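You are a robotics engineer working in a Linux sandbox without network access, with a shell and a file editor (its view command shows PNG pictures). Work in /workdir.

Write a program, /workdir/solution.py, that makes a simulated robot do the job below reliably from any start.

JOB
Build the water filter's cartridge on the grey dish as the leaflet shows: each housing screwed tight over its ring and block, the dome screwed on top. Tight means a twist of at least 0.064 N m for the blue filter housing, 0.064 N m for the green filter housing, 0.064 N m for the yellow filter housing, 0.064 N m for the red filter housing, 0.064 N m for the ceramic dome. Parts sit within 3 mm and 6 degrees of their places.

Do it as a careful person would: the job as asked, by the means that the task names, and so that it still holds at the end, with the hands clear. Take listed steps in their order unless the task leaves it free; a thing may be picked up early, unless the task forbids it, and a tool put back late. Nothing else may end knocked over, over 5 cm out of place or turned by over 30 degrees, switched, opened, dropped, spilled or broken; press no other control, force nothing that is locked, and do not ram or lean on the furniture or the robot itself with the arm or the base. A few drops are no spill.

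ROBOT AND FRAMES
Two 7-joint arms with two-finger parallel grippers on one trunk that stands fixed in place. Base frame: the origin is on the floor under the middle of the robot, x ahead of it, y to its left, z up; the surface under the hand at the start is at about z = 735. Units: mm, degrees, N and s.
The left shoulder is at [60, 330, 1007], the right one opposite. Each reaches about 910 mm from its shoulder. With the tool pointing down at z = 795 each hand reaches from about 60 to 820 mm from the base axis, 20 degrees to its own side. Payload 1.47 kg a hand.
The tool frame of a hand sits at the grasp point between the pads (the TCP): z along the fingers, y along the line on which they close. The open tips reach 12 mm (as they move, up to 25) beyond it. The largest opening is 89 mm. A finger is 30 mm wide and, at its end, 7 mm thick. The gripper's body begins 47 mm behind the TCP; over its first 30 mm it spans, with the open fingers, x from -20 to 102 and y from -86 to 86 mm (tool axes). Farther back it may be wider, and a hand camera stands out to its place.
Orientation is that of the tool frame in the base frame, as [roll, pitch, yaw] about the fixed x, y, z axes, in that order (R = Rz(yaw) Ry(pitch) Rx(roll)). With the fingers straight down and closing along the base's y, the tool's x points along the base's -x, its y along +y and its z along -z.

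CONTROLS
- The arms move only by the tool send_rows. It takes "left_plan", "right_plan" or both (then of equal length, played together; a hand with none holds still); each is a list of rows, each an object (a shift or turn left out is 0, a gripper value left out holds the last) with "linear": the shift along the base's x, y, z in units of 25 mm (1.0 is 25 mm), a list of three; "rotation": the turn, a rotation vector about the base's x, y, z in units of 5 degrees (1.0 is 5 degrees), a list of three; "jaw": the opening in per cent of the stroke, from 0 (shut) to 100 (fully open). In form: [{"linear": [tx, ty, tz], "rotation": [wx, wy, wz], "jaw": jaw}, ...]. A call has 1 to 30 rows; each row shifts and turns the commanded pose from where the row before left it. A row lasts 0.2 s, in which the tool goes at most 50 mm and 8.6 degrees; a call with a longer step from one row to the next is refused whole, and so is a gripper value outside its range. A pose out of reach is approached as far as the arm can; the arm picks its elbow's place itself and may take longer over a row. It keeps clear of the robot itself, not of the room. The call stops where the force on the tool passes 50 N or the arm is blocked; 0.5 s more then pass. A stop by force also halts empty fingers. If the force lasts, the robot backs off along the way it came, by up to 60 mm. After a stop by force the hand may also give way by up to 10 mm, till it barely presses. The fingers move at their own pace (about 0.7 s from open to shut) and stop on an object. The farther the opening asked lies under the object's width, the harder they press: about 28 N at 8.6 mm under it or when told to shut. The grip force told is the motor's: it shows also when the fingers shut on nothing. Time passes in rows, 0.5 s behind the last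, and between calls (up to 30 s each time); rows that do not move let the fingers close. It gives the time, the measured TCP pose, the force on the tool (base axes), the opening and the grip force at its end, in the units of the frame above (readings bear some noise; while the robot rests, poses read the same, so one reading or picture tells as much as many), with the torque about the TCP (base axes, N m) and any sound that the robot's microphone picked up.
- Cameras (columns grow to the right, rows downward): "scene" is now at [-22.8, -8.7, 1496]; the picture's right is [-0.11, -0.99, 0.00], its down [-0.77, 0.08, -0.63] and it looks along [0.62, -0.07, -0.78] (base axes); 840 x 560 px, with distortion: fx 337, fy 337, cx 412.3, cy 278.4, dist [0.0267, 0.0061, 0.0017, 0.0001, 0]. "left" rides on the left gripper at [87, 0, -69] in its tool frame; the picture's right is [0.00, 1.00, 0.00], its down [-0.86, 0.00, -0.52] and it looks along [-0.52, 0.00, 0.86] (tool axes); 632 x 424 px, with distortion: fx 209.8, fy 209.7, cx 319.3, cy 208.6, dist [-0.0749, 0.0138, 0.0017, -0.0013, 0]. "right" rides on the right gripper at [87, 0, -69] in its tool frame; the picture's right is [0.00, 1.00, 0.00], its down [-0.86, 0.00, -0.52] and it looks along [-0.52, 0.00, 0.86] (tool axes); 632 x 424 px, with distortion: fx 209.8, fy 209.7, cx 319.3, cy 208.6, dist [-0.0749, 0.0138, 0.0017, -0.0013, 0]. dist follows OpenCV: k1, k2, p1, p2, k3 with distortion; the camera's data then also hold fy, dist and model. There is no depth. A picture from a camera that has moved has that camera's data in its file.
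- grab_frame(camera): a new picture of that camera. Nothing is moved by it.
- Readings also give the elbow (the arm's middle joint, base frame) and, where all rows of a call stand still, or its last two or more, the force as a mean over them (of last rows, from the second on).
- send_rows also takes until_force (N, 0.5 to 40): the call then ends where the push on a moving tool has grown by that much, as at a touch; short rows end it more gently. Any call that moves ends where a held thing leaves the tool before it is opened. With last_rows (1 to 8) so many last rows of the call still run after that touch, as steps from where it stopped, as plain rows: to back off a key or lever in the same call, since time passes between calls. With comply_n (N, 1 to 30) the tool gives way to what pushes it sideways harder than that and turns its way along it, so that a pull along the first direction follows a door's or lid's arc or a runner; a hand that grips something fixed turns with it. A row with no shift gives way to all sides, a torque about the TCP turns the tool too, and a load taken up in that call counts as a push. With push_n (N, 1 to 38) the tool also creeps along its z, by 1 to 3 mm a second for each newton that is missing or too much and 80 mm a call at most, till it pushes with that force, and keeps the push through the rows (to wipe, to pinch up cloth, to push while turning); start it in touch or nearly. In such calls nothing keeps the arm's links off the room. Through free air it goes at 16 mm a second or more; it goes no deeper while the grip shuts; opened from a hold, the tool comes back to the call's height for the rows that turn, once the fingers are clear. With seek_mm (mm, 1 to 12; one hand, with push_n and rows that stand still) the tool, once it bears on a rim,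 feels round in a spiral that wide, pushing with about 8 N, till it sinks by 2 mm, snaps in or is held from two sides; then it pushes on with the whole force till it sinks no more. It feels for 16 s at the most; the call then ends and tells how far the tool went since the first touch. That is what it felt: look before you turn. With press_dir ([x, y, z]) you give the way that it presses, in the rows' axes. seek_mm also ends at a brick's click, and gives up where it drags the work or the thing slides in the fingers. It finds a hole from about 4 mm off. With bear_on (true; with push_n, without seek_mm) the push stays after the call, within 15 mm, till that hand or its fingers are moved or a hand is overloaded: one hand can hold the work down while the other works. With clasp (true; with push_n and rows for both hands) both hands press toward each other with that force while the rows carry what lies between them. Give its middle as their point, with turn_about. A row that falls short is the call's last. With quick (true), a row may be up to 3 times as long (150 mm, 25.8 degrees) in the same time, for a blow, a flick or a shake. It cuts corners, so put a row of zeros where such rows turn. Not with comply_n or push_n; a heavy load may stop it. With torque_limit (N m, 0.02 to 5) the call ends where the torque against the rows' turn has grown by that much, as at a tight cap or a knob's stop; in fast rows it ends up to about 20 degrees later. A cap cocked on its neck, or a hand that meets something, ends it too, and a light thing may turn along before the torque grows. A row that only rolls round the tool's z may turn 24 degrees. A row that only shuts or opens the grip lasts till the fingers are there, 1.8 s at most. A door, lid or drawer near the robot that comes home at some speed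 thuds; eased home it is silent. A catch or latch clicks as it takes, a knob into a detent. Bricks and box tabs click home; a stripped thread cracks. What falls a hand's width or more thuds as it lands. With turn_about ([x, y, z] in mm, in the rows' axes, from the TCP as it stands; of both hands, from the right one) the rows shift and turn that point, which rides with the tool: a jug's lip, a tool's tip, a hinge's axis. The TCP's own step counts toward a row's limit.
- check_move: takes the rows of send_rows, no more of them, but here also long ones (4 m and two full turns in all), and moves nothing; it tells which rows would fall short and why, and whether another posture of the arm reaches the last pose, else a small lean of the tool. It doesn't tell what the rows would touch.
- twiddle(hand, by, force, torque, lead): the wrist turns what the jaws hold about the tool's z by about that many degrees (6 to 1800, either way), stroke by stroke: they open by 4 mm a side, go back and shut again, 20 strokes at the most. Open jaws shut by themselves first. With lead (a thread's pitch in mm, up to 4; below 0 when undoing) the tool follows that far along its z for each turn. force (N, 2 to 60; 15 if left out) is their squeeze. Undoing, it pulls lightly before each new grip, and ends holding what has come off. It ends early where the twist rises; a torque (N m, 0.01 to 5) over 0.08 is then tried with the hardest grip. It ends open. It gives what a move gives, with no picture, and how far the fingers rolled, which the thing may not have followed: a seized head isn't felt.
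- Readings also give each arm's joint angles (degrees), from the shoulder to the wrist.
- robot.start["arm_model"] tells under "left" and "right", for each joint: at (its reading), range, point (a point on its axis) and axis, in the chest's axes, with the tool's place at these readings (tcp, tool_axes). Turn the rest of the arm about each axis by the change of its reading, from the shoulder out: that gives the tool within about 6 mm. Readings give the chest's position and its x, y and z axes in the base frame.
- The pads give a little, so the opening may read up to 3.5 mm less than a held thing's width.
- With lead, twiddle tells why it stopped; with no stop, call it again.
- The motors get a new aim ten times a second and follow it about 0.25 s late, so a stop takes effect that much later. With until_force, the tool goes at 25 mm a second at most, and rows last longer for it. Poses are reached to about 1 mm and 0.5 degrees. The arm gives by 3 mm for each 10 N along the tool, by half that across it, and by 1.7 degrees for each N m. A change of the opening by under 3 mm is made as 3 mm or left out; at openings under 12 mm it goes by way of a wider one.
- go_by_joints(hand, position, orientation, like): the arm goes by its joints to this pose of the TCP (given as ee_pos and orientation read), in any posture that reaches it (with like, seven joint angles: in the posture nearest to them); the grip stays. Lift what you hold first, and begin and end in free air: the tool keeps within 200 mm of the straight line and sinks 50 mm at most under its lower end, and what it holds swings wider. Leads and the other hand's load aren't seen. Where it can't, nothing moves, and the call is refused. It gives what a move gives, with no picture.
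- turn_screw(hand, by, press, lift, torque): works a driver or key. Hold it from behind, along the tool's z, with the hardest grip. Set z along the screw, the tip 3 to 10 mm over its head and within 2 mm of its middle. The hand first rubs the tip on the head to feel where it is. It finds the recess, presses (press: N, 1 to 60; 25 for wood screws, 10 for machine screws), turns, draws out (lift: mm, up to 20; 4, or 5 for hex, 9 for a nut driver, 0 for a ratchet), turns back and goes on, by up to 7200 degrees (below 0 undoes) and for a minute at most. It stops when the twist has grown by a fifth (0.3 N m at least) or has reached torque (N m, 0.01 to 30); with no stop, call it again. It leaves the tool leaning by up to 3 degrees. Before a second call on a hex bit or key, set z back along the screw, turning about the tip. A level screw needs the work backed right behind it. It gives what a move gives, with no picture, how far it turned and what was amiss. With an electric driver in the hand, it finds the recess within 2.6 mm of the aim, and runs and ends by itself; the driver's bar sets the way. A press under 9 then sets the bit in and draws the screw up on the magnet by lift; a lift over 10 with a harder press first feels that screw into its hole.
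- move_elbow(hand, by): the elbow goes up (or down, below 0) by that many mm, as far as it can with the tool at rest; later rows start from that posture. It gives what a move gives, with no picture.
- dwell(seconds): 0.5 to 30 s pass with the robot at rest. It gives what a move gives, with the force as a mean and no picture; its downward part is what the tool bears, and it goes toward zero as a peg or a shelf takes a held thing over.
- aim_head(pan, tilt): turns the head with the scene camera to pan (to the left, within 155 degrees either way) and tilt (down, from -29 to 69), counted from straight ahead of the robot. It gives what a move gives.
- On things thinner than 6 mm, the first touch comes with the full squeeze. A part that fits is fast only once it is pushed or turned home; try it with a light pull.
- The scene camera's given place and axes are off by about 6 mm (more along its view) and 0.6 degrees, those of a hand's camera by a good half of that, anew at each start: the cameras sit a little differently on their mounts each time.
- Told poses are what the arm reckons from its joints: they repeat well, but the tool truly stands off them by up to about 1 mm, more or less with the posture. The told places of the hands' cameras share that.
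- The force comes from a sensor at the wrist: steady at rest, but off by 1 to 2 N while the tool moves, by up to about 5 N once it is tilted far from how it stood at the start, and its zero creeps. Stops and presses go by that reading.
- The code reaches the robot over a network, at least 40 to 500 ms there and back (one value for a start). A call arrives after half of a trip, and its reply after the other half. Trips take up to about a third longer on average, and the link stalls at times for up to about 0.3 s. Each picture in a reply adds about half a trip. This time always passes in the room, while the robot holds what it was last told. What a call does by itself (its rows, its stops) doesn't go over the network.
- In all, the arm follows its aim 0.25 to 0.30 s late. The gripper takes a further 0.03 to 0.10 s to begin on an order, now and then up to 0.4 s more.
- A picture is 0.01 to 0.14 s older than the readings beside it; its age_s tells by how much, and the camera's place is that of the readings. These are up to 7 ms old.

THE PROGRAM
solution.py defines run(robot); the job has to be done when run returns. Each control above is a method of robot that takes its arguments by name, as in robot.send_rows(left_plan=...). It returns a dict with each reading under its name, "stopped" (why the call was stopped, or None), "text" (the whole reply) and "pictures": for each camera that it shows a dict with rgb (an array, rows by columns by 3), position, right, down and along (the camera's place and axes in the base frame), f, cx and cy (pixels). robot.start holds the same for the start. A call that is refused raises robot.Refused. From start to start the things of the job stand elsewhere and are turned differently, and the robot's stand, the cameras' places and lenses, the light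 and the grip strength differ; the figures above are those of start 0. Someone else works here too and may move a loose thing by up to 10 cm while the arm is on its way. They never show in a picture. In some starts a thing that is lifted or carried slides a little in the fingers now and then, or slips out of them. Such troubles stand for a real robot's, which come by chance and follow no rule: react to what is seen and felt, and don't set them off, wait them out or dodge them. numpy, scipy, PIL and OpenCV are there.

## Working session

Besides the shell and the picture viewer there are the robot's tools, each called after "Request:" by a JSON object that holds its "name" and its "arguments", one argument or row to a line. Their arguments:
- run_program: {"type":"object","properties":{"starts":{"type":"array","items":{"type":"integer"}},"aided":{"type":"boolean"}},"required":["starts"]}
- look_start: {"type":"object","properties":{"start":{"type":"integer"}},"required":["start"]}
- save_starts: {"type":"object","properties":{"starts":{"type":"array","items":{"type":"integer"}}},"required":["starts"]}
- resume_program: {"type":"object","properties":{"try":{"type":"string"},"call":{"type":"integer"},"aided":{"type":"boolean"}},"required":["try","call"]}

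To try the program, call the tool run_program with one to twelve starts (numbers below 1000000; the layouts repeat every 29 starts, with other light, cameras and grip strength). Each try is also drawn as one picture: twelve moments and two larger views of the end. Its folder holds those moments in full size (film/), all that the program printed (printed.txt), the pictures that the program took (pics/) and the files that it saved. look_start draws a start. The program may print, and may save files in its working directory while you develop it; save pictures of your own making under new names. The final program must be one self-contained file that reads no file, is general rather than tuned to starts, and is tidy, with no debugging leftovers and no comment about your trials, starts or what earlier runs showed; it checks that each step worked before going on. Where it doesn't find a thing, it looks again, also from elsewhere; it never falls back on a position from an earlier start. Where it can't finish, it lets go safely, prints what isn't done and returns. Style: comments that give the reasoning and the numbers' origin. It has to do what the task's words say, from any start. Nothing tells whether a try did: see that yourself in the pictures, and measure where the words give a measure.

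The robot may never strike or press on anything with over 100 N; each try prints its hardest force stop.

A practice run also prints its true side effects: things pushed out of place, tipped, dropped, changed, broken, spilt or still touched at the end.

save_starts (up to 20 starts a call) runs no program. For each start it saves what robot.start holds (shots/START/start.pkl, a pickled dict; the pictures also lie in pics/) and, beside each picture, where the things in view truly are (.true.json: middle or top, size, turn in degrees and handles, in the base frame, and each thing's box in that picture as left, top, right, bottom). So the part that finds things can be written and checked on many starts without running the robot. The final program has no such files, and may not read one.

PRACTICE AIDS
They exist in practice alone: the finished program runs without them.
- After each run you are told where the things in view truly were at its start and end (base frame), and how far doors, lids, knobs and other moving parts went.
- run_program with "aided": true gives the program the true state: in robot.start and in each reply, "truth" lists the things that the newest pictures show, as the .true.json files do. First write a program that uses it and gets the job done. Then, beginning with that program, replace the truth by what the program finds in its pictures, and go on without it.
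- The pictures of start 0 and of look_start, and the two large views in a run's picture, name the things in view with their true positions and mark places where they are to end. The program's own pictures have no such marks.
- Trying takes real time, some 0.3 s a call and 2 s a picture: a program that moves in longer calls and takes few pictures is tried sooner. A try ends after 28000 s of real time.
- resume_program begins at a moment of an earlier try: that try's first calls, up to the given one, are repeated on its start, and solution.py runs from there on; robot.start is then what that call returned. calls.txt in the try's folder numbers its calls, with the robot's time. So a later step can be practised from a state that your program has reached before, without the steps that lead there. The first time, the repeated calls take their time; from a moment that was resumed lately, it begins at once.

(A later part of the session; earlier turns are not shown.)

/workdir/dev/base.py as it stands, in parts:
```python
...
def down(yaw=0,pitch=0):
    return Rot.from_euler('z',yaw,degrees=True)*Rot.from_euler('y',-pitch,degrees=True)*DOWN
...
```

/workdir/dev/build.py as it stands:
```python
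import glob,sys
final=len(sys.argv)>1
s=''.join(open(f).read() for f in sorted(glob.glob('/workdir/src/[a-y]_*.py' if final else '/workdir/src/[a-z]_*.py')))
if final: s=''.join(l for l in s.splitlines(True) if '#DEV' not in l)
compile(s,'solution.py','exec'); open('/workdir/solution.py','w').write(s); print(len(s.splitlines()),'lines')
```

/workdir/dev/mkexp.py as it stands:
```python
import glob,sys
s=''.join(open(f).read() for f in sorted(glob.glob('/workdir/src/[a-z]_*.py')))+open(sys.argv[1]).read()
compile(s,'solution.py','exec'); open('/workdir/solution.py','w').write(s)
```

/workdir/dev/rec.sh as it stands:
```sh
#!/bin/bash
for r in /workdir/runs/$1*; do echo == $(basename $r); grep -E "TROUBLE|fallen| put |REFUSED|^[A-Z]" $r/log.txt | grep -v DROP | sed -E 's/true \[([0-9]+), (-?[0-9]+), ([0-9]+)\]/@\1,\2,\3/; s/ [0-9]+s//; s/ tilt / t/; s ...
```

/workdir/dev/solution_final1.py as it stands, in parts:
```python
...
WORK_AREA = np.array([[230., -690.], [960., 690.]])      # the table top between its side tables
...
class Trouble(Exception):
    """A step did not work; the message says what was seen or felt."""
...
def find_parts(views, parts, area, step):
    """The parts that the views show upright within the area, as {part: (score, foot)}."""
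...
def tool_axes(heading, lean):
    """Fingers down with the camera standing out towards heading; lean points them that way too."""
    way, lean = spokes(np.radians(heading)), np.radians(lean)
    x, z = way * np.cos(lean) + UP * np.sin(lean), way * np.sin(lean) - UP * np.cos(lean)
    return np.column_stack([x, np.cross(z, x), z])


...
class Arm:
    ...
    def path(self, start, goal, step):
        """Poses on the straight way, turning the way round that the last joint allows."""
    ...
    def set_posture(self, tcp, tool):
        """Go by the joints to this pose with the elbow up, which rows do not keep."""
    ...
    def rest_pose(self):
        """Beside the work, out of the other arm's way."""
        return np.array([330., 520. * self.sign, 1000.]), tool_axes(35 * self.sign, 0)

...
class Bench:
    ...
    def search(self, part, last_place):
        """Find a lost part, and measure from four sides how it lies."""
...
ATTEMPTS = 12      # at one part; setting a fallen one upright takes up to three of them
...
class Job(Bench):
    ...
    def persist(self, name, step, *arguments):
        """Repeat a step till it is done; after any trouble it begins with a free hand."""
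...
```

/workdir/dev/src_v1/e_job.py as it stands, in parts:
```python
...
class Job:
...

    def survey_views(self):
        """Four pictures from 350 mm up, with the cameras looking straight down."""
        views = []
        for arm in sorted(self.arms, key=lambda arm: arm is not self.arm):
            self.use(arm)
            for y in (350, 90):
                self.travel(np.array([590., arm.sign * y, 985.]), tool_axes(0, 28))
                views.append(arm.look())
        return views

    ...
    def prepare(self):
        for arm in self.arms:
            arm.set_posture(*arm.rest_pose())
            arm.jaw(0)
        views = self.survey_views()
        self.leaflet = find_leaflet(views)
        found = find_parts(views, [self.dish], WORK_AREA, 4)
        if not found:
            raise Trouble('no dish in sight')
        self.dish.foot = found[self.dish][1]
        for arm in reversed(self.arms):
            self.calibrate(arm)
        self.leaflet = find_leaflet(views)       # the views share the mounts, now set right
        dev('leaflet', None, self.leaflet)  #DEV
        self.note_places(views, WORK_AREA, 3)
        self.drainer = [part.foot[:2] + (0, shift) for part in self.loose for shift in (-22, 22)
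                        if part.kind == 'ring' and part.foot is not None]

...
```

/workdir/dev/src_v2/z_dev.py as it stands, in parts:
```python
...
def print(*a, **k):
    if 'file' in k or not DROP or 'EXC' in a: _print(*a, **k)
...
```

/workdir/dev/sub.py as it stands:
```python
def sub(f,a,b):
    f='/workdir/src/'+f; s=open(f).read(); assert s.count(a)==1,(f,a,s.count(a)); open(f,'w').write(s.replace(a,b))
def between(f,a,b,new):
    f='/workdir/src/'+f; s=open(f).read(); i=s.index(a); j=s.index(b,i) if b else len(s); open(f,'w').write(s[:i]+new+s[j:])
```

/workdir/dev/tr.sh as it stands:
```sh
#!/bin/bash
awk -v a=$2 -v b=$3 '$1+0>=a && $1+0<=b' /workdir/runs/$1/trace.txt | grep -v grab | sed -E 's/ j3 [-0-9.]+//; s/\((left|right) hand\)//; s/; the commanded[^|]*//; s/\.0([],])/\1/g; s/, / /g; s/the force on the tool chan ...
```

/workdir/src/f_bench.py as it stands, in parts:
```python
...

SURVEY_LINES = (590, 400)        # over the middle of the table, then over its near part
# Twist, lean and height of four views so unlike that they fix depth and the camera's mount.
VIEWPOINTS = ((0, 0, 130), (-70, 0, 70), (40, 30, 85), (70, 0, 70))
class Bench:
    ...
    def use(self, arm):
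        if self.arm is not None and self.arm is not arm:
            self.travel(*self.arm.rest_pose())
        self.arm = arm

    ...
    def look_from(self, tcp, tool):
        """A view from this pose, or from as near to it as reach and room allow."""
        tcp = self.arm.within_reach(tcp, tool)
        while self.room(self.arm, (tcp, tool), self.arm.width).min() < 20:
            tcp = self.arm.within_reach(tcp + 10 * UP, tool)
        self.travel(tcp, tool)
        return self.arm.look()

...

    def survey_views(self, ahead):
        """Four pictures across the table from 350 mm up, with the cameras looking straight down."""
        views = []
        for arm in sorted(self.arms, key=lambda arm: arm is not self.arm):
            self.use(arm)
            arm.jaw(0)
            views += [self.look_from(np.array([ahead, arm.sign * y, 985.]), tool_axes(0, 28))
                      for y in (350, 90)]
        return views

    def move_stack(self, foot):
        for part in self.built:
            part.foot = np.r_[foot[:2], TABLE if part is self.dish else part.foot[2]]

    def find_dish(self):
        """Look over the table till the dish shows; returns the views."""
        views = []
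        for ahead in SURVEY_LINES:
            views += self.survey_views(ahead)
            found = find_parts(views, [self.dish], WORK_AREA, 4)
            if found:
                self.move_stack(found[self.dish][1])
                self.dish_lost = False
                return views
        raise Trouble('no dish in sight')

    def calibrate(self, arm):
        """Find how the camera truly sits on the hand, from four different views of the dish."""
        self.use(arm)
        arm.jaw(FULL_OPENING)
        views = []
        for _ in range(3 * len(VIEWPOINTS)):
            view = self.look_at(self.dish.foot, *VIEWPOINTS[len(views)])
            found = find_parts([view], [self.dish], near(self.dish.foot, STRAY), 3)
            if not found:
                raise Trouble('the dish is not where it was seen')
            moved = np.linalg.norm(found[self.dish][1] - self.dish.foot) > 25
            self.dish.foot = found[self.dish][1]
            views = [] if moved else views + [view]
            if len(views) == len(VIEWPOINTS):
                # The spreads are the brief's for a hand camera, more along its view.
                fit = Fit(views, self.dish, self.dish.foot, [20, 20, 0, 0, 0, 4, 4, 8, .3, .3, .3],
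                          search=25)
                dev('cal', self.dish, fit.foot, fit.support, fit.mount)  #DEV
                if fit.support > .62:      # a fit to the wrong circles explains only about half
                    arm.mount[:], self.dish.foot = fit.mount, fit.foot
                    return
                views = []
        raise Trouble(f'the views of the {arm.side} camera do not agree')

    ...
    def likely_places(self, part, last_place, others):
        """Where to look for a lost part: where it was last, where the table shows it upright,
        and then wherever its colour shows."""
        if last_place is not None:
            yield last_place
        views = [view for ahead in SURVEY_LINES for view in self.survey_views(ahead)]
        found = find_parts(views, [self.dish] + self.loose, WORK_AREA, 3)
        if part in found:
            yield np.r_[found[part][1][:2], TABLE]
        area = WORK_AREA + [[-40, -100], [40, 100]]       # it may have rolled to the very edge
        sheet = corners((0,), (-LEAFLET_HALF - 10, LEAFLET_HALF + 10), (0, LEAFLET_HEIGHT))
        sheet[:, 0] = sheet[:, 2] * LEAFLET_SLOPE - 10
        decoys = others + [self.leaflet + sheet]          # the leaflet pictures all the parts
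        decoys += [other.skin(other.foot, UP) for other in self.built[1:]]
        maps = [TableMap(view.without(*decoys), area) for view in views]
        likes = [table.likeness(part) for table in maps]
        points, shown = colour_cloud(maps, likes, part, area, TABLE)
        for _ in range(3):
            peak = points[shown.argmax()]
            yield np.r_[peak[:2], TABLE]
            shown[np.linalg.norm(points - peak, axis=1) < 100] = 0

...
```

```bash
cd /workdir && python3 - <<'E'
import sys; sys.path.insert(0,'dev')
from sub import *
sub('f_bench.py','''SURVEY_LINES = (590, 400)        # over the middle of the table, then over its near part
''','''# Ahead and to each arm's own side. The hand hides the table behind it, hence the two nearer ones.
SURVEY_PLACES = ((590, 350), (590, 90), (400, 90), (400, 350))
''')
sub('f_bench.py','''    def survey_views(self, ahead):
        """Four pictures across the table from 350 mm up, with the cameras looking straight down."""
''','''    def survey_views(self):
        """Pictures of the whole table from 350 mm up, with the cameras looking straight down."""
''')
sub('f_bench.py','''            views += [self.look_from(np.array([ahead, arm.sign * y, 985.]), tool_axes(0, 28))
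                      for y in (350, 90)]
''','''            views += [self.look_from(np.array([x, arm.sign * y, 985.]), tool_axes(0, 28))
                      for x, y in SURVEY_PLACES]
''')
between('f_bench.py','''    def find_dish(self):''','''    def calibrate(self''','''    def find_dish(self):
        """Look over the table for the dish; returns the views."""
        views = self.survey_views()
        found = find_parts(views, [self.dish], WORK_AREA, 4)
        if not found:
            raise Trouble('no dish in sight')
        self.move_stack(found[self.dish][1])
        self.dish_lost = False
        return views

''')
sub('f_bench.py','views = [view for ahead in SURVEY_LINES for view in self.survey_views(ahead)]','views = self.survey_views()')
E
grep -n SURVEY src/*.py
cat > dev/x8.py <<'E'
def build(self):
    for arm in reversed(self.arms):
        self.use(arm)
        arm.set_posture(*arm.rest_pose())
    self.persist('survey', self.survey)
    self.loose = []
Job.build = build
E
python3 dev/mkexp.py dev/x8.py
```

```text
src/f_bench.py:6:SURVEY_PLACES = ((590, 350), (590, 90), (400, 90), (400, 350))
src/f_bench.py:112:                      for x, y in SURVEY_PLACES]
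```

Request:
{"name": "run_program", "arguments": {
  "starts": [306,293,308,312],
  "aided": true
}}

```text
start 306: the program ran to its end; ended at 135 s after 72 calls; force stops 0; side effects: none; picture: runs/040_start306/film.png
truly, at the start (base frame, mm): filter dish middle [421.0, 12.0, 749.0], turned -166.0 degrees; blue sealing ring middle [723.0, -366.0, 751.0], turned -88.0 degrees; mineral stone block middle [582.0, -335.0, 747.0], turned -75.0 degrees; green sealing ring middle [716.0, -191.0, 751.0], turned -88.0 degrees; coral sand block middle [600.0, -476.0, 747.0], turned 84.0 degrees; yellow sealing ring middle [727.0, -451.0, 751.0], turned -88.0 degrees; carbon block middle [562.0, -219.0, 747.0], turned -3.0 degrees; red sealing ring middle [720.0, -276.0, 751.0], turned -88.0 degrees; resin block middle [733.0, -33.0, 747.0], turned 137.0 degrees; blue filter housing middle [785.0, 316.0, 754.0], turned 158.0 degrees; green filter housing middle [616.0, 244.0, 754.0], turned -51.0 degrees; yellow filter housing middle [726.0, 66.0, 754.0], turned -16.0 degrees; red filter housing middle [635.0, 63.0, 754.0], turned 112.0 degrees; ceramic dome middle [368.0, -245.0, 756.0], turned 63.0 degrees
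truly, at the end (base frame, mm): filter dish middle [421.0, 12.0, 749.0], turned -166.0 degrees; blue sealing ring middle [723.0, -366.0, 751.0], turned -88.0 degrees; mineral stone block middle [582.0, -335.0, 747.0], turned -75.0 degrees; green sealing ring middle [716.0, -191.0, 751.0], turned -88.0 degrees; coral sand block middle [600.0, -476.0, 747.0], turned 84.0 degrees; yellow sealing ring middle [727.0, -451.0, 751.0], turned -88.0 degrees; carbon block middle [562.0, -219.0, 747.0], turned -3.0 degrees; red sealing ring middle [720.0, -276.0, 751.0], turned -88.0 degrees; resin block middle [733.0, -33.0, 747.0], turned 137.0 degrees; green filter housing middle [616.0, 244.0, 754.0], turned -51.0 degrees; red filter housing middle [635.0, 63.0, 754.0], turned 112.0 degrees; ceramic dome middle [368.0, -245.0, 756.0], turned 63.0 degrees
The cartridge is built.

start 293: the program ran to its end; ended at 121 s after 73 calls; force stops 0; side effects: none; picture: runs/040_start293/film.png
truly, at the start (base frame, mm): filter dish middle [601.0, -34.0, 749.0], turned -94.0 degrees; blue sealing ring middle [729.0, -255.0, 751.0], turned -90.0 degrees; mineral stone block middle [621.0, -341.0, 747.0], turned 94.0 degrees; green sealing ring middle [729.0, -80.0, 751.0], turned -90.0 degrees; coral sand block middle [483.0, -267.0, 747.0], turned -35.0 degrees; yellow sealing ring middle [729.0, -340.0, 751.0], turned -90.0 degrees; carbon block middle [462.0, -150.0, 747.0], turned 63.0 degrees; red sealing ring middle [729.0, -165.0, 751.0], turned -90.0 degrees; resin block middle [405.0, -262.0, 747.0], turned 93.0 degrees; blue filter housing middle [425.0, -20.0, 754.0], turned -115.0 degrees; green filter housing middle [377.0, 267.0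, 754.0], turned 151.0 degrees; yellow filter housing middle [542.0, 384.0, 754.0], turned 53.0 degrees; red filter housing middle [524.0, 197.0, 754.0], turned 8.0 degrees; ceramic dome middle [603.0, -188.0, 756.0], turned -111.0 degrees; wooden drainer middle [729.0, -210.0, 742.0], turned -90.0 degrees
truly, at the end (base frame, mm): filter dish middle [601.0, -34.0, 749.0], turned -94.0 degrees; blue sealing ring middle [729.0, -255.0, 751.0], turned -90.0 degrees; mineral stone block middle [621.0, -341.0, 747.0], turned 94.0 degrees; green sealing ring middle [729.0, -80.0, 751.0], turned -90.0 degrees; coral sand block middle [483.0, -267.0, 747.0], turned -35.0 degrees; yellow sealing ring middle [729.0, -340.0, 751.0], turned -90.0 degrees; carbon block middle [462.0, -150.0, 747.0], turned 63.0 degrees; red sealing ring middle [729.0, -165.0, 751.0], turned -90.0 degrees; resin block middle [405.0, -262.0, 747.0], turned 93.0 degrees; blue filter housing middle [425.0, -20.0, 754.0], turned -115.0 degrees; green filter housing middle [377.0, 267.0, 754.0], turned 151.0 degrees; yellow filter housing middle [542.0, 384.0, 754.0], turned 53.0 degrees; red filter housing middle [524.0, 197.0, 754.0], turned 8.0 degrees; ceramic dome middle [603.0, -188.0, 756.0], turned -111.0 degrees; wooden drainer middle [729.0, -210.0, 742.0], turned -90.0 degrees; leaflet middle [888.0, -20.0, 868.0], turned -90.0 degrees
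The cartridge is built.

start 308: the program ran to its end; ended at 117 s after 78 calls; force stops 0; side effects: none; picture: runs/040_start308/film.png
truly, at the start (base frame, mm): filter dish middle [548.0, -131.0, 749.0], turned -72.0 degrees; blue sealing ring middle [718.0, -405.0, 751.0], turned -89.0 degrees; mineral stone block middle [489.0, -278.0, 747.0], turned 169.0 degrees; green sealing ring middle [716.0, -230.0, 751.0], turned -89.0 degrees; coral sand block middle [604.0, -321.0, 747.0], turned -29.0 degrees; yellow sealing ring middle [719.0, -490.0, 751.0], turned -89.0 degrees; carbon block middle [709.0, -125.0, 747.0], turned 34.0 degrees; red sealing ring middle [717.0, -315.0, 751.0], turned -89.0 degrees; resin block middle [478.0, -356.0, 747.0], turned 53.0 degrees; blue filter housing middle [363.0, -4.0, 754.0], turned 167.0 degrees; green filter housing middle [522.0, 80.0, 754.0], turned 121.0 degrees; yellow filter housing middle [708.0, -42.0, 754.0], turned 7.0 degrees; red filter housing middle [605.0, 151.0, 754.0], turned 147.0 degrees; ceramic dome middle [612.0, -464.0, 756.0], turned -83.0 degrees; wooden drainer middle [717.0, -360.0, 742.0], turned -89.0 degrees
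truly, at the end (base frame, mm): filter dish middle [548.0, -131.0, 749.0], turned -72.0 degrees; blue sealing ring middle [718.0, -405.0, 751.0], turned -89.0 degrees; mineral stone block middle [489.0, -278.0, 747.0], turned 169.0 degrees; green sealing ring middle [716.0, -230.0, 751.0], turned -89.0 degrees; coral sand block middle [604.0, -321.0, 747.0], turned -29.0 degrees; yellow sealing ring middle [719.0, -490.0, 751.0], turned -89.0 degrees; carbon block middle [709.0, -125.0, 747.0], turned 34.0 degrees; red sealing ring middle [717.0, -315.0, 751.0], turned -89.0 degrees; resin block middle [478.0, -356.0, 747.0], turned 53.0 degrees; blue filter housing middle [363.0, -4.0, 754.0], turned 167.0 degrees; green filter housing middle [522.0, 80.0, 754.0], turned 121.0 degrees; yellow filter housing middle [708.0, -42.0, 754.0], turned 7.0 degrees; red filter housing middle [605.0, 151.0, 754.0], turned 147.0 degrees; ceramic dome middle [612.0, -464.0, 756.0], turned -83.0 degrees; wooden drainer middle [717.0, -360.0, 742.0], turned -89.0 degrees; leaflet middle [880.0, -122.0, 868.0], turned -91.0 degrees
The cartridge is built.

start 312: the program ran to its end; ended at 116 s after 75 calls; force stops 0; side effects: none; picture: runs/040_start312/film.png
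truly, at the start (base frame, mm): filter dish middle [601.0, 31.0, 749.0], turned -89.0 degrees; blue sealing ring middle [729.0, -247.0, 751.0], turned -90.0 degrees; mineral stone block middle [393.0, -92.0, 747.0], turned 17.0 degrees; green sealing ring middle [730.0, -72.0, 751.0], turned -90.0 degrees; coral sand block middle [426.0, -243.0, 747.0], turned -130.0 degrees; yellow sealing ring middle [729.0, -332.0, 751.0], turned -90.0 degrees; carbon block middle [578.0, -281.0, 747.0], turned -150.0 degrees; red sealing ring middle [730.0, -157.0, 751.0], turned -90.0 degrees; resin block middle [470.0, -80.0, 747.0], turned -152.0 degrees; blue filter housing middle [542.0, 173.0, 754.0], turned -48.0 degrees; green filter housing middle [711.0, 283.0, 754.0], turned 113.0 degrees; yellow filter housing middle [478.0, 298.0, 754.0], turned -172.0 degrees; red filter housing middle [627.0, 333.0, 754.0], turned 3.0 degrees; ceramic dome middle [533.0, -131.0, 756.0], turned 11.0 degrees; wooden drainer middle [730.0, -202.0, 742.0], turned -90.0 degrees; leaflet middle [886.0, 4.0, 868.0], turned -92.0 degrees
truly, at the end (base frame, mm): filter dish middle [601.0, 31.0, 749.0], turned -89.0 degrees; blue sealing ring middle [729.0, -247.0, 751.0], turned -90.0 degrees; mineral stone block middle [393.0, -92.0, 747.0], turned 17.0 degrees; green sealing ring middle [730.0, -72.0, 751.0], turned -90.0 degrees; coral sand block middle [426.0, -243.0, 747.0], turned -130.0 degrees; yellow sealing ring middle [729.0, -332.0, 751.0], turned -90.0 degrees; carbon block middle [578.0, -281.0, 747.0], turned -150.0 degrees; red sealing ring middle [730.0, -157.0, 751.0], turned -90.0 degrees; resin block middle [470.0, -80.0, 747.0], turned -152.0 degrees; blue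 filter housing middle [542.0, 173.0, 754.0], turned -48.0 degrees; green filter housing middle [711.0, 283.0, 754.0], turned 113.0 degrees; yellow filter housing middle [478.0, 298.0, 754.0], turned -172.0 degrees; red filter housing middle [627.0, 333.0, 754.0], turned 3.0 degrees; ceramic dome middle [533.0, -131.0, 756.0], turned 11.0 degrees; wooden drainer middle [730.0, -202.0, 742.0], turned -90.0 degrees; leaflet middle [886.0, 4.0, 868.0], turned -92.0 degrees
The cartridge is built.
```

```bash
cd /workdir && for r in runs/040*; do echo == $r; grep -E "leaflet|cal |elbow|TROUBLE|REFUSED" $r/log.txt | cut -c1-150; grep " seen " $r/log.txt | sed -E 's/^[0-9]+ [0-9]+s seen //; s/true \[[^]]*\] tilt [0-9]+ //' | awk '{print $NF, $0}' | sort -n | head -4 | cut -d' ' -f2-;  grep " seen " $r/log.txt | python3 -c "
import sys,re,numpy as np
print('max err',max(np.hypot(*map(float,re.search(r'err \[(\S+) (\S+)',l).groups())) for l in sys.stdin))"; done; dev/tr.sh 040_start306 1 42 170 | cut -c1-150 | head -50
```

```text
== runs/040_start293
13 24s elbow   [-16.0 -12.5 -1.1]
19 33s elbow   [-0.3 7.4 -0.2]
33 54s elbow   [-17.2 13.5 -1.3]
39 62s elbow   [-1.0 -7.1 -0.3]
52 88s elbow   [3.4 -15.2 1.6]
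58 93s cal filter dish true [601, -34, 735] tilt 0 err [1.0 -0.0 0.0] 0.82 [-2.3 -0.9 -2.1 0.3 -0.2 -0.1]
73 120s cal filter dish true [601, -34, 735] tilt 0 err [-0.51 -0.57 0.00] 0.77 [1.1 -0.4 3.4 -0.3 -0.2 -0.0]
73 120s leaflet  true [888, -20, 735] tilt 0 err [-77.3 -57.0 0.0]
mineral block err [0.4 -2.2 0.0] 0.43
ceramic dome err [0.4 -2.2 0.0] 0.55
red housing err [0.6 -0.8 0.0] 0.58
yellow housing err [-2.4 -1.8 0.0] 0.59
max err 3.605551275463989
== runs/040_start306
13 27s elbow   [-17.4 -12.4 -2.3]
19 36s elbow   [-0.1 7.5 -0.3]
33 60s elbow   [-17.5 12.6 -2.3]
39 69s elbow   [-1.2 -7.1 -0.6]
52 98s elbow   [-1.7 -8.8 0.9]
58 105s cal filter dish true [421, 12, 735] tilt 0 err [-0.8 0.3 0.0] 0.84 [2.2 -0.1 -0.2 -0.1 0.1 0.1]
72 134s cal filter dish true [421, 12, 735] tilt 0 err [-0.6 0.2 0.0] 0.81 [3.1 3.4 5.5 0.1 -0.2 0.0]
72 134s leaflet  true [886, -46, 735] tilt 0 err [-86.5 -46.1 0.0]
mineral block err [-1.4 0.4 0.0] 0.40
ceramic dome err [2.1 2.3 0.0] 0.59
yellow housing err [-0.9 -0.5 0.0] 0.59
green housing err [-2.2 -0.1 0.0] 0.60
max err 3.1144823004794873
== runs/040_start308
13 23s elbow   [-17.1 -12.5 -2.0]
19 30s elbow   [-0.1 6.4 -0.2]
33 49s elbow   [-16.3 12.7 -0.8]
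39 56s elbow   [-1.1 -7.0 -1.2]
52 80s elbow   [-3.0 -12.7 1.7]
58 85s cal filter dish true [548, -131, 735] tilt 0 err [-0.4 -1.0 0.0] 0.79 [1.6 0.1 8.6 -0.1 -0.4 -0.0]
66 104s elbow   [2.2 2.1 -0.3]
72 112s elbow   [-11.2 -7.2 0.7]
78 117s cal filter dish true [548, -131, 735] tilt 0 err [0.25 -0.53 0.00] 0.75 [-1.6 2.9 -1.3 0.0 0.0 -0.3]
78 117s leaflet  true [880, -122, 735] tilt 0 err [-90.2 -43.3 0.0]
mineral block err [-1.3 0.4 0.0] 0.51
yellow housing err [-0.9 -0.5 0.0] 0.58
red housing err [-0.5 0.9 0.0] 0.60
green housing err [-1.8 1.3 0.0] 0.62
max err 3.622154055254967
== runs/040_start312
13 23s elbow   [-17.5 -13.9 -1.2]
19 30s elbow   [-0.1 5.8 -0.4]
33 49s elbow   [-16.2 12.6 -2.2]
39 56s elbow   [-0.0 -7.8 -0.3]
52 83s elbow   [6.0 -15.8 -0.6]
58 87s cal filter dish true [601, 31, 735] tilt 0 err [-0.30 -0.20 0.00] 0.83 [-3.2 0.3 -3.7 0.2 -0.1 -0.1]
61 97s elbow   [-2.0 -1.9 -1.2]
75 116s cal filter dish true [601, 31, 735] tilt 0 err [-0.60 -0.11 0.00] 0.82 [-2.0 0.3 5.0 0.2 0.1 -0.0]
75 116s leaflet  true [886, 4, 735] tilt 0 err [-77.0 -60.7 0.0]
mineral block err [0.5 -2.2 0.0] 0.42
ceramic dome err [1.3 -1.5 0.0] 0.54
green housing err [-1.4 0.1 0.0] 0.60
yellow housing err [0.1 1.4 0.0] 0.60
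max err 2.2847319317591728
1 go_b 0 r 3.6 [329.7 -520.2 999.6] [-179.9 -0.2 -35.2] F [0.3 0.3 0.2] T 0.0 w 88.7 0.0 
2 2 r 4.9 [329.7 -520 999.7] [-179.9 -0.2 -35] F [0.2 0.2 0.2] T 0.0 w 88.7 0.1 
3 go_b 0 l 9.0 [329.7 520.2 1000] [179.8 0 34.8] F [0.3 -0.3 0.2] T 0.0 w 88.7 0.0 
4 1 l 10.6 [329.9 520.3 1000] [179.8 0 34.9] F [0.3 -0.1 0] T 0.0 w 0.0 17.8 
5 14 l 14.3 [590.3 349.8 984.6] [180 -27.8 0.2] F [-0.3 0.2 0.4] T -0.02 w 0.0 17.1 
6 1 l 15.4 [589.9 349.8 984.2] [179.9 -27.8 0.2] F [-0.6 0.3 0.1] T -0.03 w 0.0 17.8 
8 12 l 19.3 [589.8 90.3 984.8] [180 -27.9 0.2] F [-0.2 0.1 0.4] T 0.0 w 0.0 17.3 
9 1 l 20.4 [589.8 90.3 984.7] [180 -27.8 0.2] F [-0.1 0.2 0.3] T -0.01 w 0.0 18.1 
11 9 l 23.8 [399.6 90.2 984] [180 -27.9 0.2] F [-0.3 0.2 0.3] T -0.01 w 0.0 17.5 
12 2 l 25.1 [399.6 90.4 1034.3] [179.9 -27.8 0.2] F [0.2 0.2 0.4] T -0.01 w 0.0 17.3 
13 go_b 0 l 26.8 [400.1 90.4 1035] [179.6 -28.2 0.1] F [-0.3 0.1 0.4] T 0.0 w 0.0 17.6 
14 2 l 28.1 [399.8 90.6 985.1] [-179.8 -27.9 -0.1] F [-0.2 0.4 0.4] T -0.03 w 0.0 18.6 
15 1 l 29.2 [399.7 90.5 985.4] [-179.9 -27.9 -0.1] F [-0.1 0.4 0.6] T -0.03 w 0.0 18.2 
17 12 l 33.0 [399.4 349.6 984.8] [180 -27.9 -0.1] F [0 0.2 0.3] T -0.01 w 0.0 18.0 
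18 2 l 34.5 [399.7 349.1 1035.2] [-179.9 -27.9 -0.1] F [-0.4 0.4 0] T -0.03 w 0.0 18.1 
19 go_b 0 l 36.3 [399.9 349.9 1034.4] [-179.9 -27.8 -0.1] F [-0.2 -0.2 0.1] T 0.02 w 0.0 17.8 
20 2 l 37.6 [399.6 350.1 985.2] [-179.9 -27.9 -0.1] F [-0.1 0.3 0.3] T -0.02 w 0.0 17.9 
21 1 l 38.6 [399.9 350 985.2] [-179.9 -27.9 -0.1] F [-0.1 0.2 0.5] T -0.01 w 0.0 18.1 
23 9 l 42.1 [328.8 520 1000.3] [180 0.1 35] F [0.3 0.1 -0.1] T 0.0 w 0.0 18.0 
24 1 r 43.8 [329.7 -519.9 999.7] [-179.9 -0.2 -35] F [0 0.3 -0.1] T 0.01 w 0.0 17.9 
25 14 r 47.5 [590.4 -349.1 984.7] [-180 -27.8 0.1] F [0 0.5 0] T 0.0 w 0.0 17.7 
26 1 r 48.7 [590 -349.5 984.4] [-180 -27.9 0.2] F [0.3 0.3 0.2] T 0.01 w 0.0 17.5 
28 12 r 52.6 [590.1 -90.4 983.9] [179.9 -27.8 0.1] F [0.3 0.4 -0.1] T 0.01 w 0.0 17.9 
29 1 r 53.7 [589.8 -90.4 984] [-180 -27.9 0.2] F [0.2 0.1 -0.1] T 0.02 w 0.0 17.6 
31 9 r 56.9 [399.8 -90.6 984] [-179.9 -28.1 0] F [0.7 0.7 0.2] T -0.02 w 0.0 18.0 
32 2 r 58.3 [399.2 -90.3 1034.5] [-179.9 -28 0] F [0 0 -0.2] T 0.02 w 0.0 17.8 
33 go_b 0 r 59.9 [399.8 -90 1034.7] [-179.9 -28.1 0] F [0.1 0.6 0.1] T -0.01 w 0.0 18.1 
34 2 r 61.2 [400.1 -89.6 985] [-179.9 -28.1 0] F [0 0.5 -0.1] T -0.01 w 0.0 17.6 
35 1 r 62.3 [400.1 -89.9 984.8] [-179.9 -28.1 0] F [0.2 0.2 -0.1] T 0.02 w 0.0 17.8 
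37 12 r 66.2 [399.4 -350.1 984.9] [-179.8 -28.1 0] F [-0.1 -0.1 -0.2] T 0.03 w 0.0 17.7 
38 2 r 67.6 [399.8 -349.1 1035.2] [-179.9 -28.2 0] F [0 0.4 -0.6] T -0.02 w 0.0 17.6 
39 go_b 0 r 69.2 [400.2 -349.6 1035] [-179.9 -28.1 0] F [-0.1 0 0.1] T 0.03 w 0.0 17.6 
40 2 r 70.6 [399.6 -350.4 984.8] [-179.9 -28.1 0] F [0.1 -0.1 0.1] T 0.03 w 0.0 17.6 
41 1 r 71.7 [399.4 -350.4 984.8] [-179.9 -28.1 0] F [0 0.1 0] T 0.01 w 0.0 17.7 
```

```bash
cd /workdir && cat > dev/x9.py <<'E'
LOST = set()
_ms = Job.measure_stack
def measure_stack(self, view, part, foot, axis):
    global ATTEMPTS
    key = (part.name, bool(self.hold))
    if key in (('green sealing ring', True), ('carbon block', False), ('red filter housing', True), ('red filter housing', False)) and key not in LOST:
        LOST.add(key); self.dish_lost = True
        raise Trouble('injected dish loss')
    if part.name == 'red filter housing': ATTEMPTS = 2
    if part.kind == 'dome': raise Trouble('injected failure')
    return _ms(self, view, part, foot, axis)
Job.measure_stack = measure_stack
E
python3 dev/mkexp.py dev/x9.py
```

```text
(no output)
```

Request:
{"name": "run_program", "arguments": {
  "starts": [306,311],
  "aided": true
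}}

```text
start 306: the program ran to its end; ended at 1609 s after 826 calls; force stops 0; side effects: none; picture: runs/041_start306/film.png
truly, at the start (base frame, mm): filter dish middle [421.0, 12.0, 749.0], turned -166.0 degrees; blue sealing ring middle [723.0, -366.0, 751.0], turned -88.0 degrees; mineral stone block middle [582.0, -335.0, 747.0], turned -75.0 degrees; green sealing ring middle [716.0, -191.0, 751.0], turned -88.0 degrees; coral sand block middle [600.0, -476.0, 747.0], turned 84.0 degrees; yellow sealing ring middle [727.0, -451.0, 751.0], turned -88.0 degrees; carbon block middle [562.0, -219.0, 747.0], turned -3.0 degrees; red sealing ring middle [720.0, -276.0, 751.0], turned -88.0 degrees; resin block middle [733.0, -33.0, 747.0], turned 137.0 degrees; blue filter housing middle [785.0, 316.0, 754.0], turned 158.0 degrees; green filter housing middle [616.0, 244.0, 754.0], turned -51.0 degrees; yellow filter housing middle [726.0, 66.0, 754.0], turned -16.0 degrees; red filter housing middle [635.0, 63.0, 754.0], turned 112.0 degrees; ceramic dome middle [368.0, -245.0, 756.0], turned 63.0 degrees
truly, at the end (base frame, mm): filter dish middle [420.0, 13.0, 749.0], turned -166.0 degrees; blue sealing ring middle [420.0, 13.0, 753.0], turned -84.0 degrees; mineral stone block middle [420.0, 13.0, 763.0], turned -33.0 degrees; green sealing ring middle [420.0, 12.0, 785.0], turned -175.0 degrees; coral sand block middle [421.0, 12.0, 795.0], turned 147.0 degrees; yellow sealing ring middle [421.0, 12.0, 816.0], turned 11.0 degrees; carbon block middle [420.0, 13.0, 826.0], turned 31.0 degrees; red sealing ring middle [420.0, 12.0, 847.0], turned 11.0 degrees; resin block middle [420.0, 13.0, 857.0], turned 110.0 degrees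; blue filter housing middle [420.0, 13.0, 775.0], turned 172.0 degrees; green filter housing middle [420.0, 13.0, 806.0], turned -82.0 degrees; yellow filter housing middle [420.0, 13.0, 838.0], turned -48.0 degrees; red filter housing middle [420.0, 13.0, 869.0], turned 2.0 degrees; ceramic dome middle [460.0, -140.0, 756.0], turned -106.0 degrees
green sealing ring: injected dish loss
carbon block: injected dish loss
red filter housing: injected dish loss
red filter housing: injected dish loss
ceramic dome: injected failure
ceramic dome: injected failure
Giving up: 2 attempts at the ceramic dome failed
Not fitted: ceramic dome

start 311: the program ran to its end; ended at 1504 s after 835 calls; force stops 0; side effects: none; picture: runs/041_start311/film.png
truly, at the start (base frame, mm): filter dish middle [595.0, 55.0, 749.0], turned -96.0 degrees; blue sealing ring middle [729.0, -155.0, 751.0], turned -90.0 degrees; mineral stone block middle [427.0, -75.0, 747.0], turned 56.0 degrees; green sealing ring middle [729.0, 20.0, 751.0], turned -90.0 degrees; coral sand block middle [476.0, 7.0, 747.0], turned 77.0 degrees; yellow sealing ring middle [729.0, -240.0, 751.0], turned -90.0 degrees; carbon block middle [865.0, -249.0, 747.0], turned -2.0 degrees; red sealing ring middle [729.0, -65.0, 751.0], turned -90.0 degrees; resin block middle [684.0, -323.0, 747.0], turned 55.0 degrees; blue filter housing middle [644.0, 382.0, 754.0], turned -166.0 degrees; green filter housing middle [557.0, 226.0, 754.0], turned -105.0 degrees; yellow filter housing middle [658.0, 242.0, 754.0], turned 142.0 degrees; red filter housing middle [422.0, 344.0, 754.0], turned 35.0 degrees; ceramic dome middle [411.0, 94.0, 756.0], turned -119.0 degrees; wooden drainer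 middle [729.0, -110.0, 742.0], turned -90.0 degrees
truly, at the end (base frame, mm): filter dish middle [595.0, 56.0, 749.0], turned -97.0 degrees; blue sealing ring middle [594.0, 55.0, 753.0], turned -77.0 degrees; mineral stone block middle [594.0, 57.0, 763.0], turned 61.0 degrees; green sealing ring middle [594.0, 55.0, 785.0], turned -67.0 degrees; coral sand block middle [594.0, 56.0, 795.0], turned 72.0 degrees; yellow sealing ring middle [594.0, 55.0, 816.0], turned -74.0 degrees; carbon block middle [595.0, 56.0, 826.0], turned 54.0 degrees; red sealing ring middle [594.0, 55.0, 847.0], turned -71.0 degrees; resin block middle [594.0, 56.0, 857.0], turned 92.0 degrees; blue filter housing middle [595.0, 56.0, 775.0], turned 166.0 degrees; green filter housing middle [595.0, 56.0, 806.0], turned -123.0 degrees; yellow filter housing middle [595.0, 56.0, 838.0], turned 124.0 degrees; red filter housing middle [595.0, 56.0, 869.0], turned 160.0 degrees; ceramic dome middle [440.0, 21.0, 756.0], turned 55.0 degrees
green sealing ring: injected dish loss
carbon block: injected dish loss
red filter housing: injected dish loss
red filter housing: injected dish loss
ceramic dome: injected failure
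ceramic dome: injected failure
Giving up: 2 attempts at the ceramic dome failed
Not fitted: ceramic dome
```

```bash
cd /workdir && dev/rec.sh 041; for r in runs/041*; do tail -4 $r/trace.txt | cut -c1-170; done
```

```text
== 041_start306
219 !! green ring @420,10,817 t4 injected dish loss
225 put green ring @558,-60,735 t0 err [-0.0 0.0 1.0]
448 !! carbon block @420,12,813 t0 injected dish loss
639 !! red housing @390,39,895 t1 injected dish loss
645 put red housing @460,-141,735 t0 err [0.0 0.0 1.0]
704 !! red housing @420,13,853 t0 injected dish loss
801 !! ceramic dome @391,37,914 t0 injected failure
807 put ceramic dome @460,-140,735 t0 err [0.0 -0.0 1.0]
819 !! ceramic dome @391,37,914 t1 injected failure
825 put ceramic dome @460,-140,735 t0 err [-0.0 0.0 1.0]
== 041_start311
219 !! green ring @593,57,820 t0 injected dish loss
225 put green ring @559,-99,735 t0 err [-0.0 -0.0 1.0]
459 !! carbon block @595,56,813 t0 injected dish loss
649 !! red housing @596,16,895 t0 injected dish loss
655 put red housing @560,-101,735 t0 err [0.0 0.0 1.0]
714 !! red housing @595,56,853 t0 injected dish loss
807 !! ceramic dome @562,33,913 t0 injected failure
813 put ceramic dome @441,20,735 t0 err [-0.0 0.0 1.0]
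828 !! ceramic dome @558,75,912 t0 injected failure
834 put ceramic dome @440,21,735 t0 err [0.0 -0.0 1.0]
823 send 20 l 1600.3 [460.7, -139.2, 761.3] [-179.6, 0.1, -139.5] F [-0.4, -0.2, 1.0] T 0.0 w 41.2 21.5 j3 29.4 stopped in row 20 (left hand): the force on the tool chang
824 send 1 l 1601.6 [460.7, -139.1, 761.2] [-179.6, 0.1, -139.5] F [-0.4, -0.1, 0.2] T -0.01 w 53.6 0.0 j3 29.4 
825 send 2 l 1602.9 [460.0, -139.1, 816.1] [-179.6, 0.0, -139.5] F [-0.5, 0.1, 0.0] T -0.01 w 53.6 0.0 j3 31.8 
826 send 25 l 1608.9 [330.2, 521.6, 1000.2] [179.8, -0.1, 35.0] F [-0.8, -0.1, 0.8] T -0.01 w 53.6 0.1 j3 -0.2 
832 send 20 l 1495.6 [441.0, 20.9, 760.4] [179.9, -0.1, -129.2] F [1.2, 0.0, -0.5] T -0.01 w 41.6 16.4 j3 22.4 stopped in row 20 (left hand): the force on the tool change
833 send 1 l 1496.8 [441.0, 20.9, 760.4] [179.9, -0.1, -129.2] F [1.1, 0.1, -0.7] T -0.01 w 54.0 0.1 j3 22.4 
834 send 2 l 1498.0 [441.2, 20.6, 815.1] [180.0, -0.1, -129.1] F [1.1, 0.4, -1.1] T -0.01 w 54.0 0.1 j3 25.9 
835 send 24 l 1503.7 [329.4, 520.7, 1001.4] [179.7, 0.1, 35.2] F [1.2, -0.2, -0.7] T -0.02 w 54.0 0.1 j3 2.0 
```

```bash
cd /workdir && python3 dev/build.py final && cp solution.py dev/solution_final2.py && diff dev/solution_final1.py solution.py; grep -n "DEV\|dev(\|truth\|open(\|pickle\|SPY" solution.py; awk 'length>100' solution.py | wc -l
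```

```text
1482 lines
859c859,860
< SURVEY_LINES = (590, 400)        # over the middle of the table, then over its near part
---
> # Ahead and to each arm's own side. The hand hides the table behind it, hence the two nearer ones.
> SURVEY_PLACES = ((590, 350), (590, 90), (400, 90), (400, 350))
957,958c958,959
<     def survey_views(self, ahead):
<         """Four pictures across the table from 350 mm up, with the cameras looking straight down."""
---
>     def survey_views(self):
>         """Pictures of the whole table from 350 mm up, with the cameras looking straight down."""
963,964c964,965
<             views += [self.look_from(np.array([ahead, arm.sign * y, 985.]), tool_axes(0, 28))
<                       for y in (350, 90)]
---
>             views += [self.look_from(np.array([x, arm.sign * y, 985.]), tool_axes(0, 28))
>                       for x, y in SURVEY_PLACES]
972,981c973,980
<         """Look over the table till the dish shows; returns the views."""
<         views = []
<         for ahead in SURVEY_LINES:
<             views += self.survey_views(ahead)
<             found = find_parts(views, [self.dish], WORK_AREA, 4)
<             if found:
<                 self.move_stack(found[self.dish][1])
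<                 self.dish_lost = False
<                 return views
<         raise Trouble('no dish in sight')
---
>         """Look over the table for the dish; returns the views."""
>         views = self.survey_views()
>         found = find_parts(views, [self.dish], WORK_AREA, 4)
>         if not found:
>             raise Trouble('no dish in sight')
>         self.move_stack(found[self.dish][1])
>         self.dish_lost = False
>         return views
1044c1043
<         views = [view for ahead in SURVEY_LINES for view in self.survey_views(ahead)]
---
>         views = self.survey_views()
0
```

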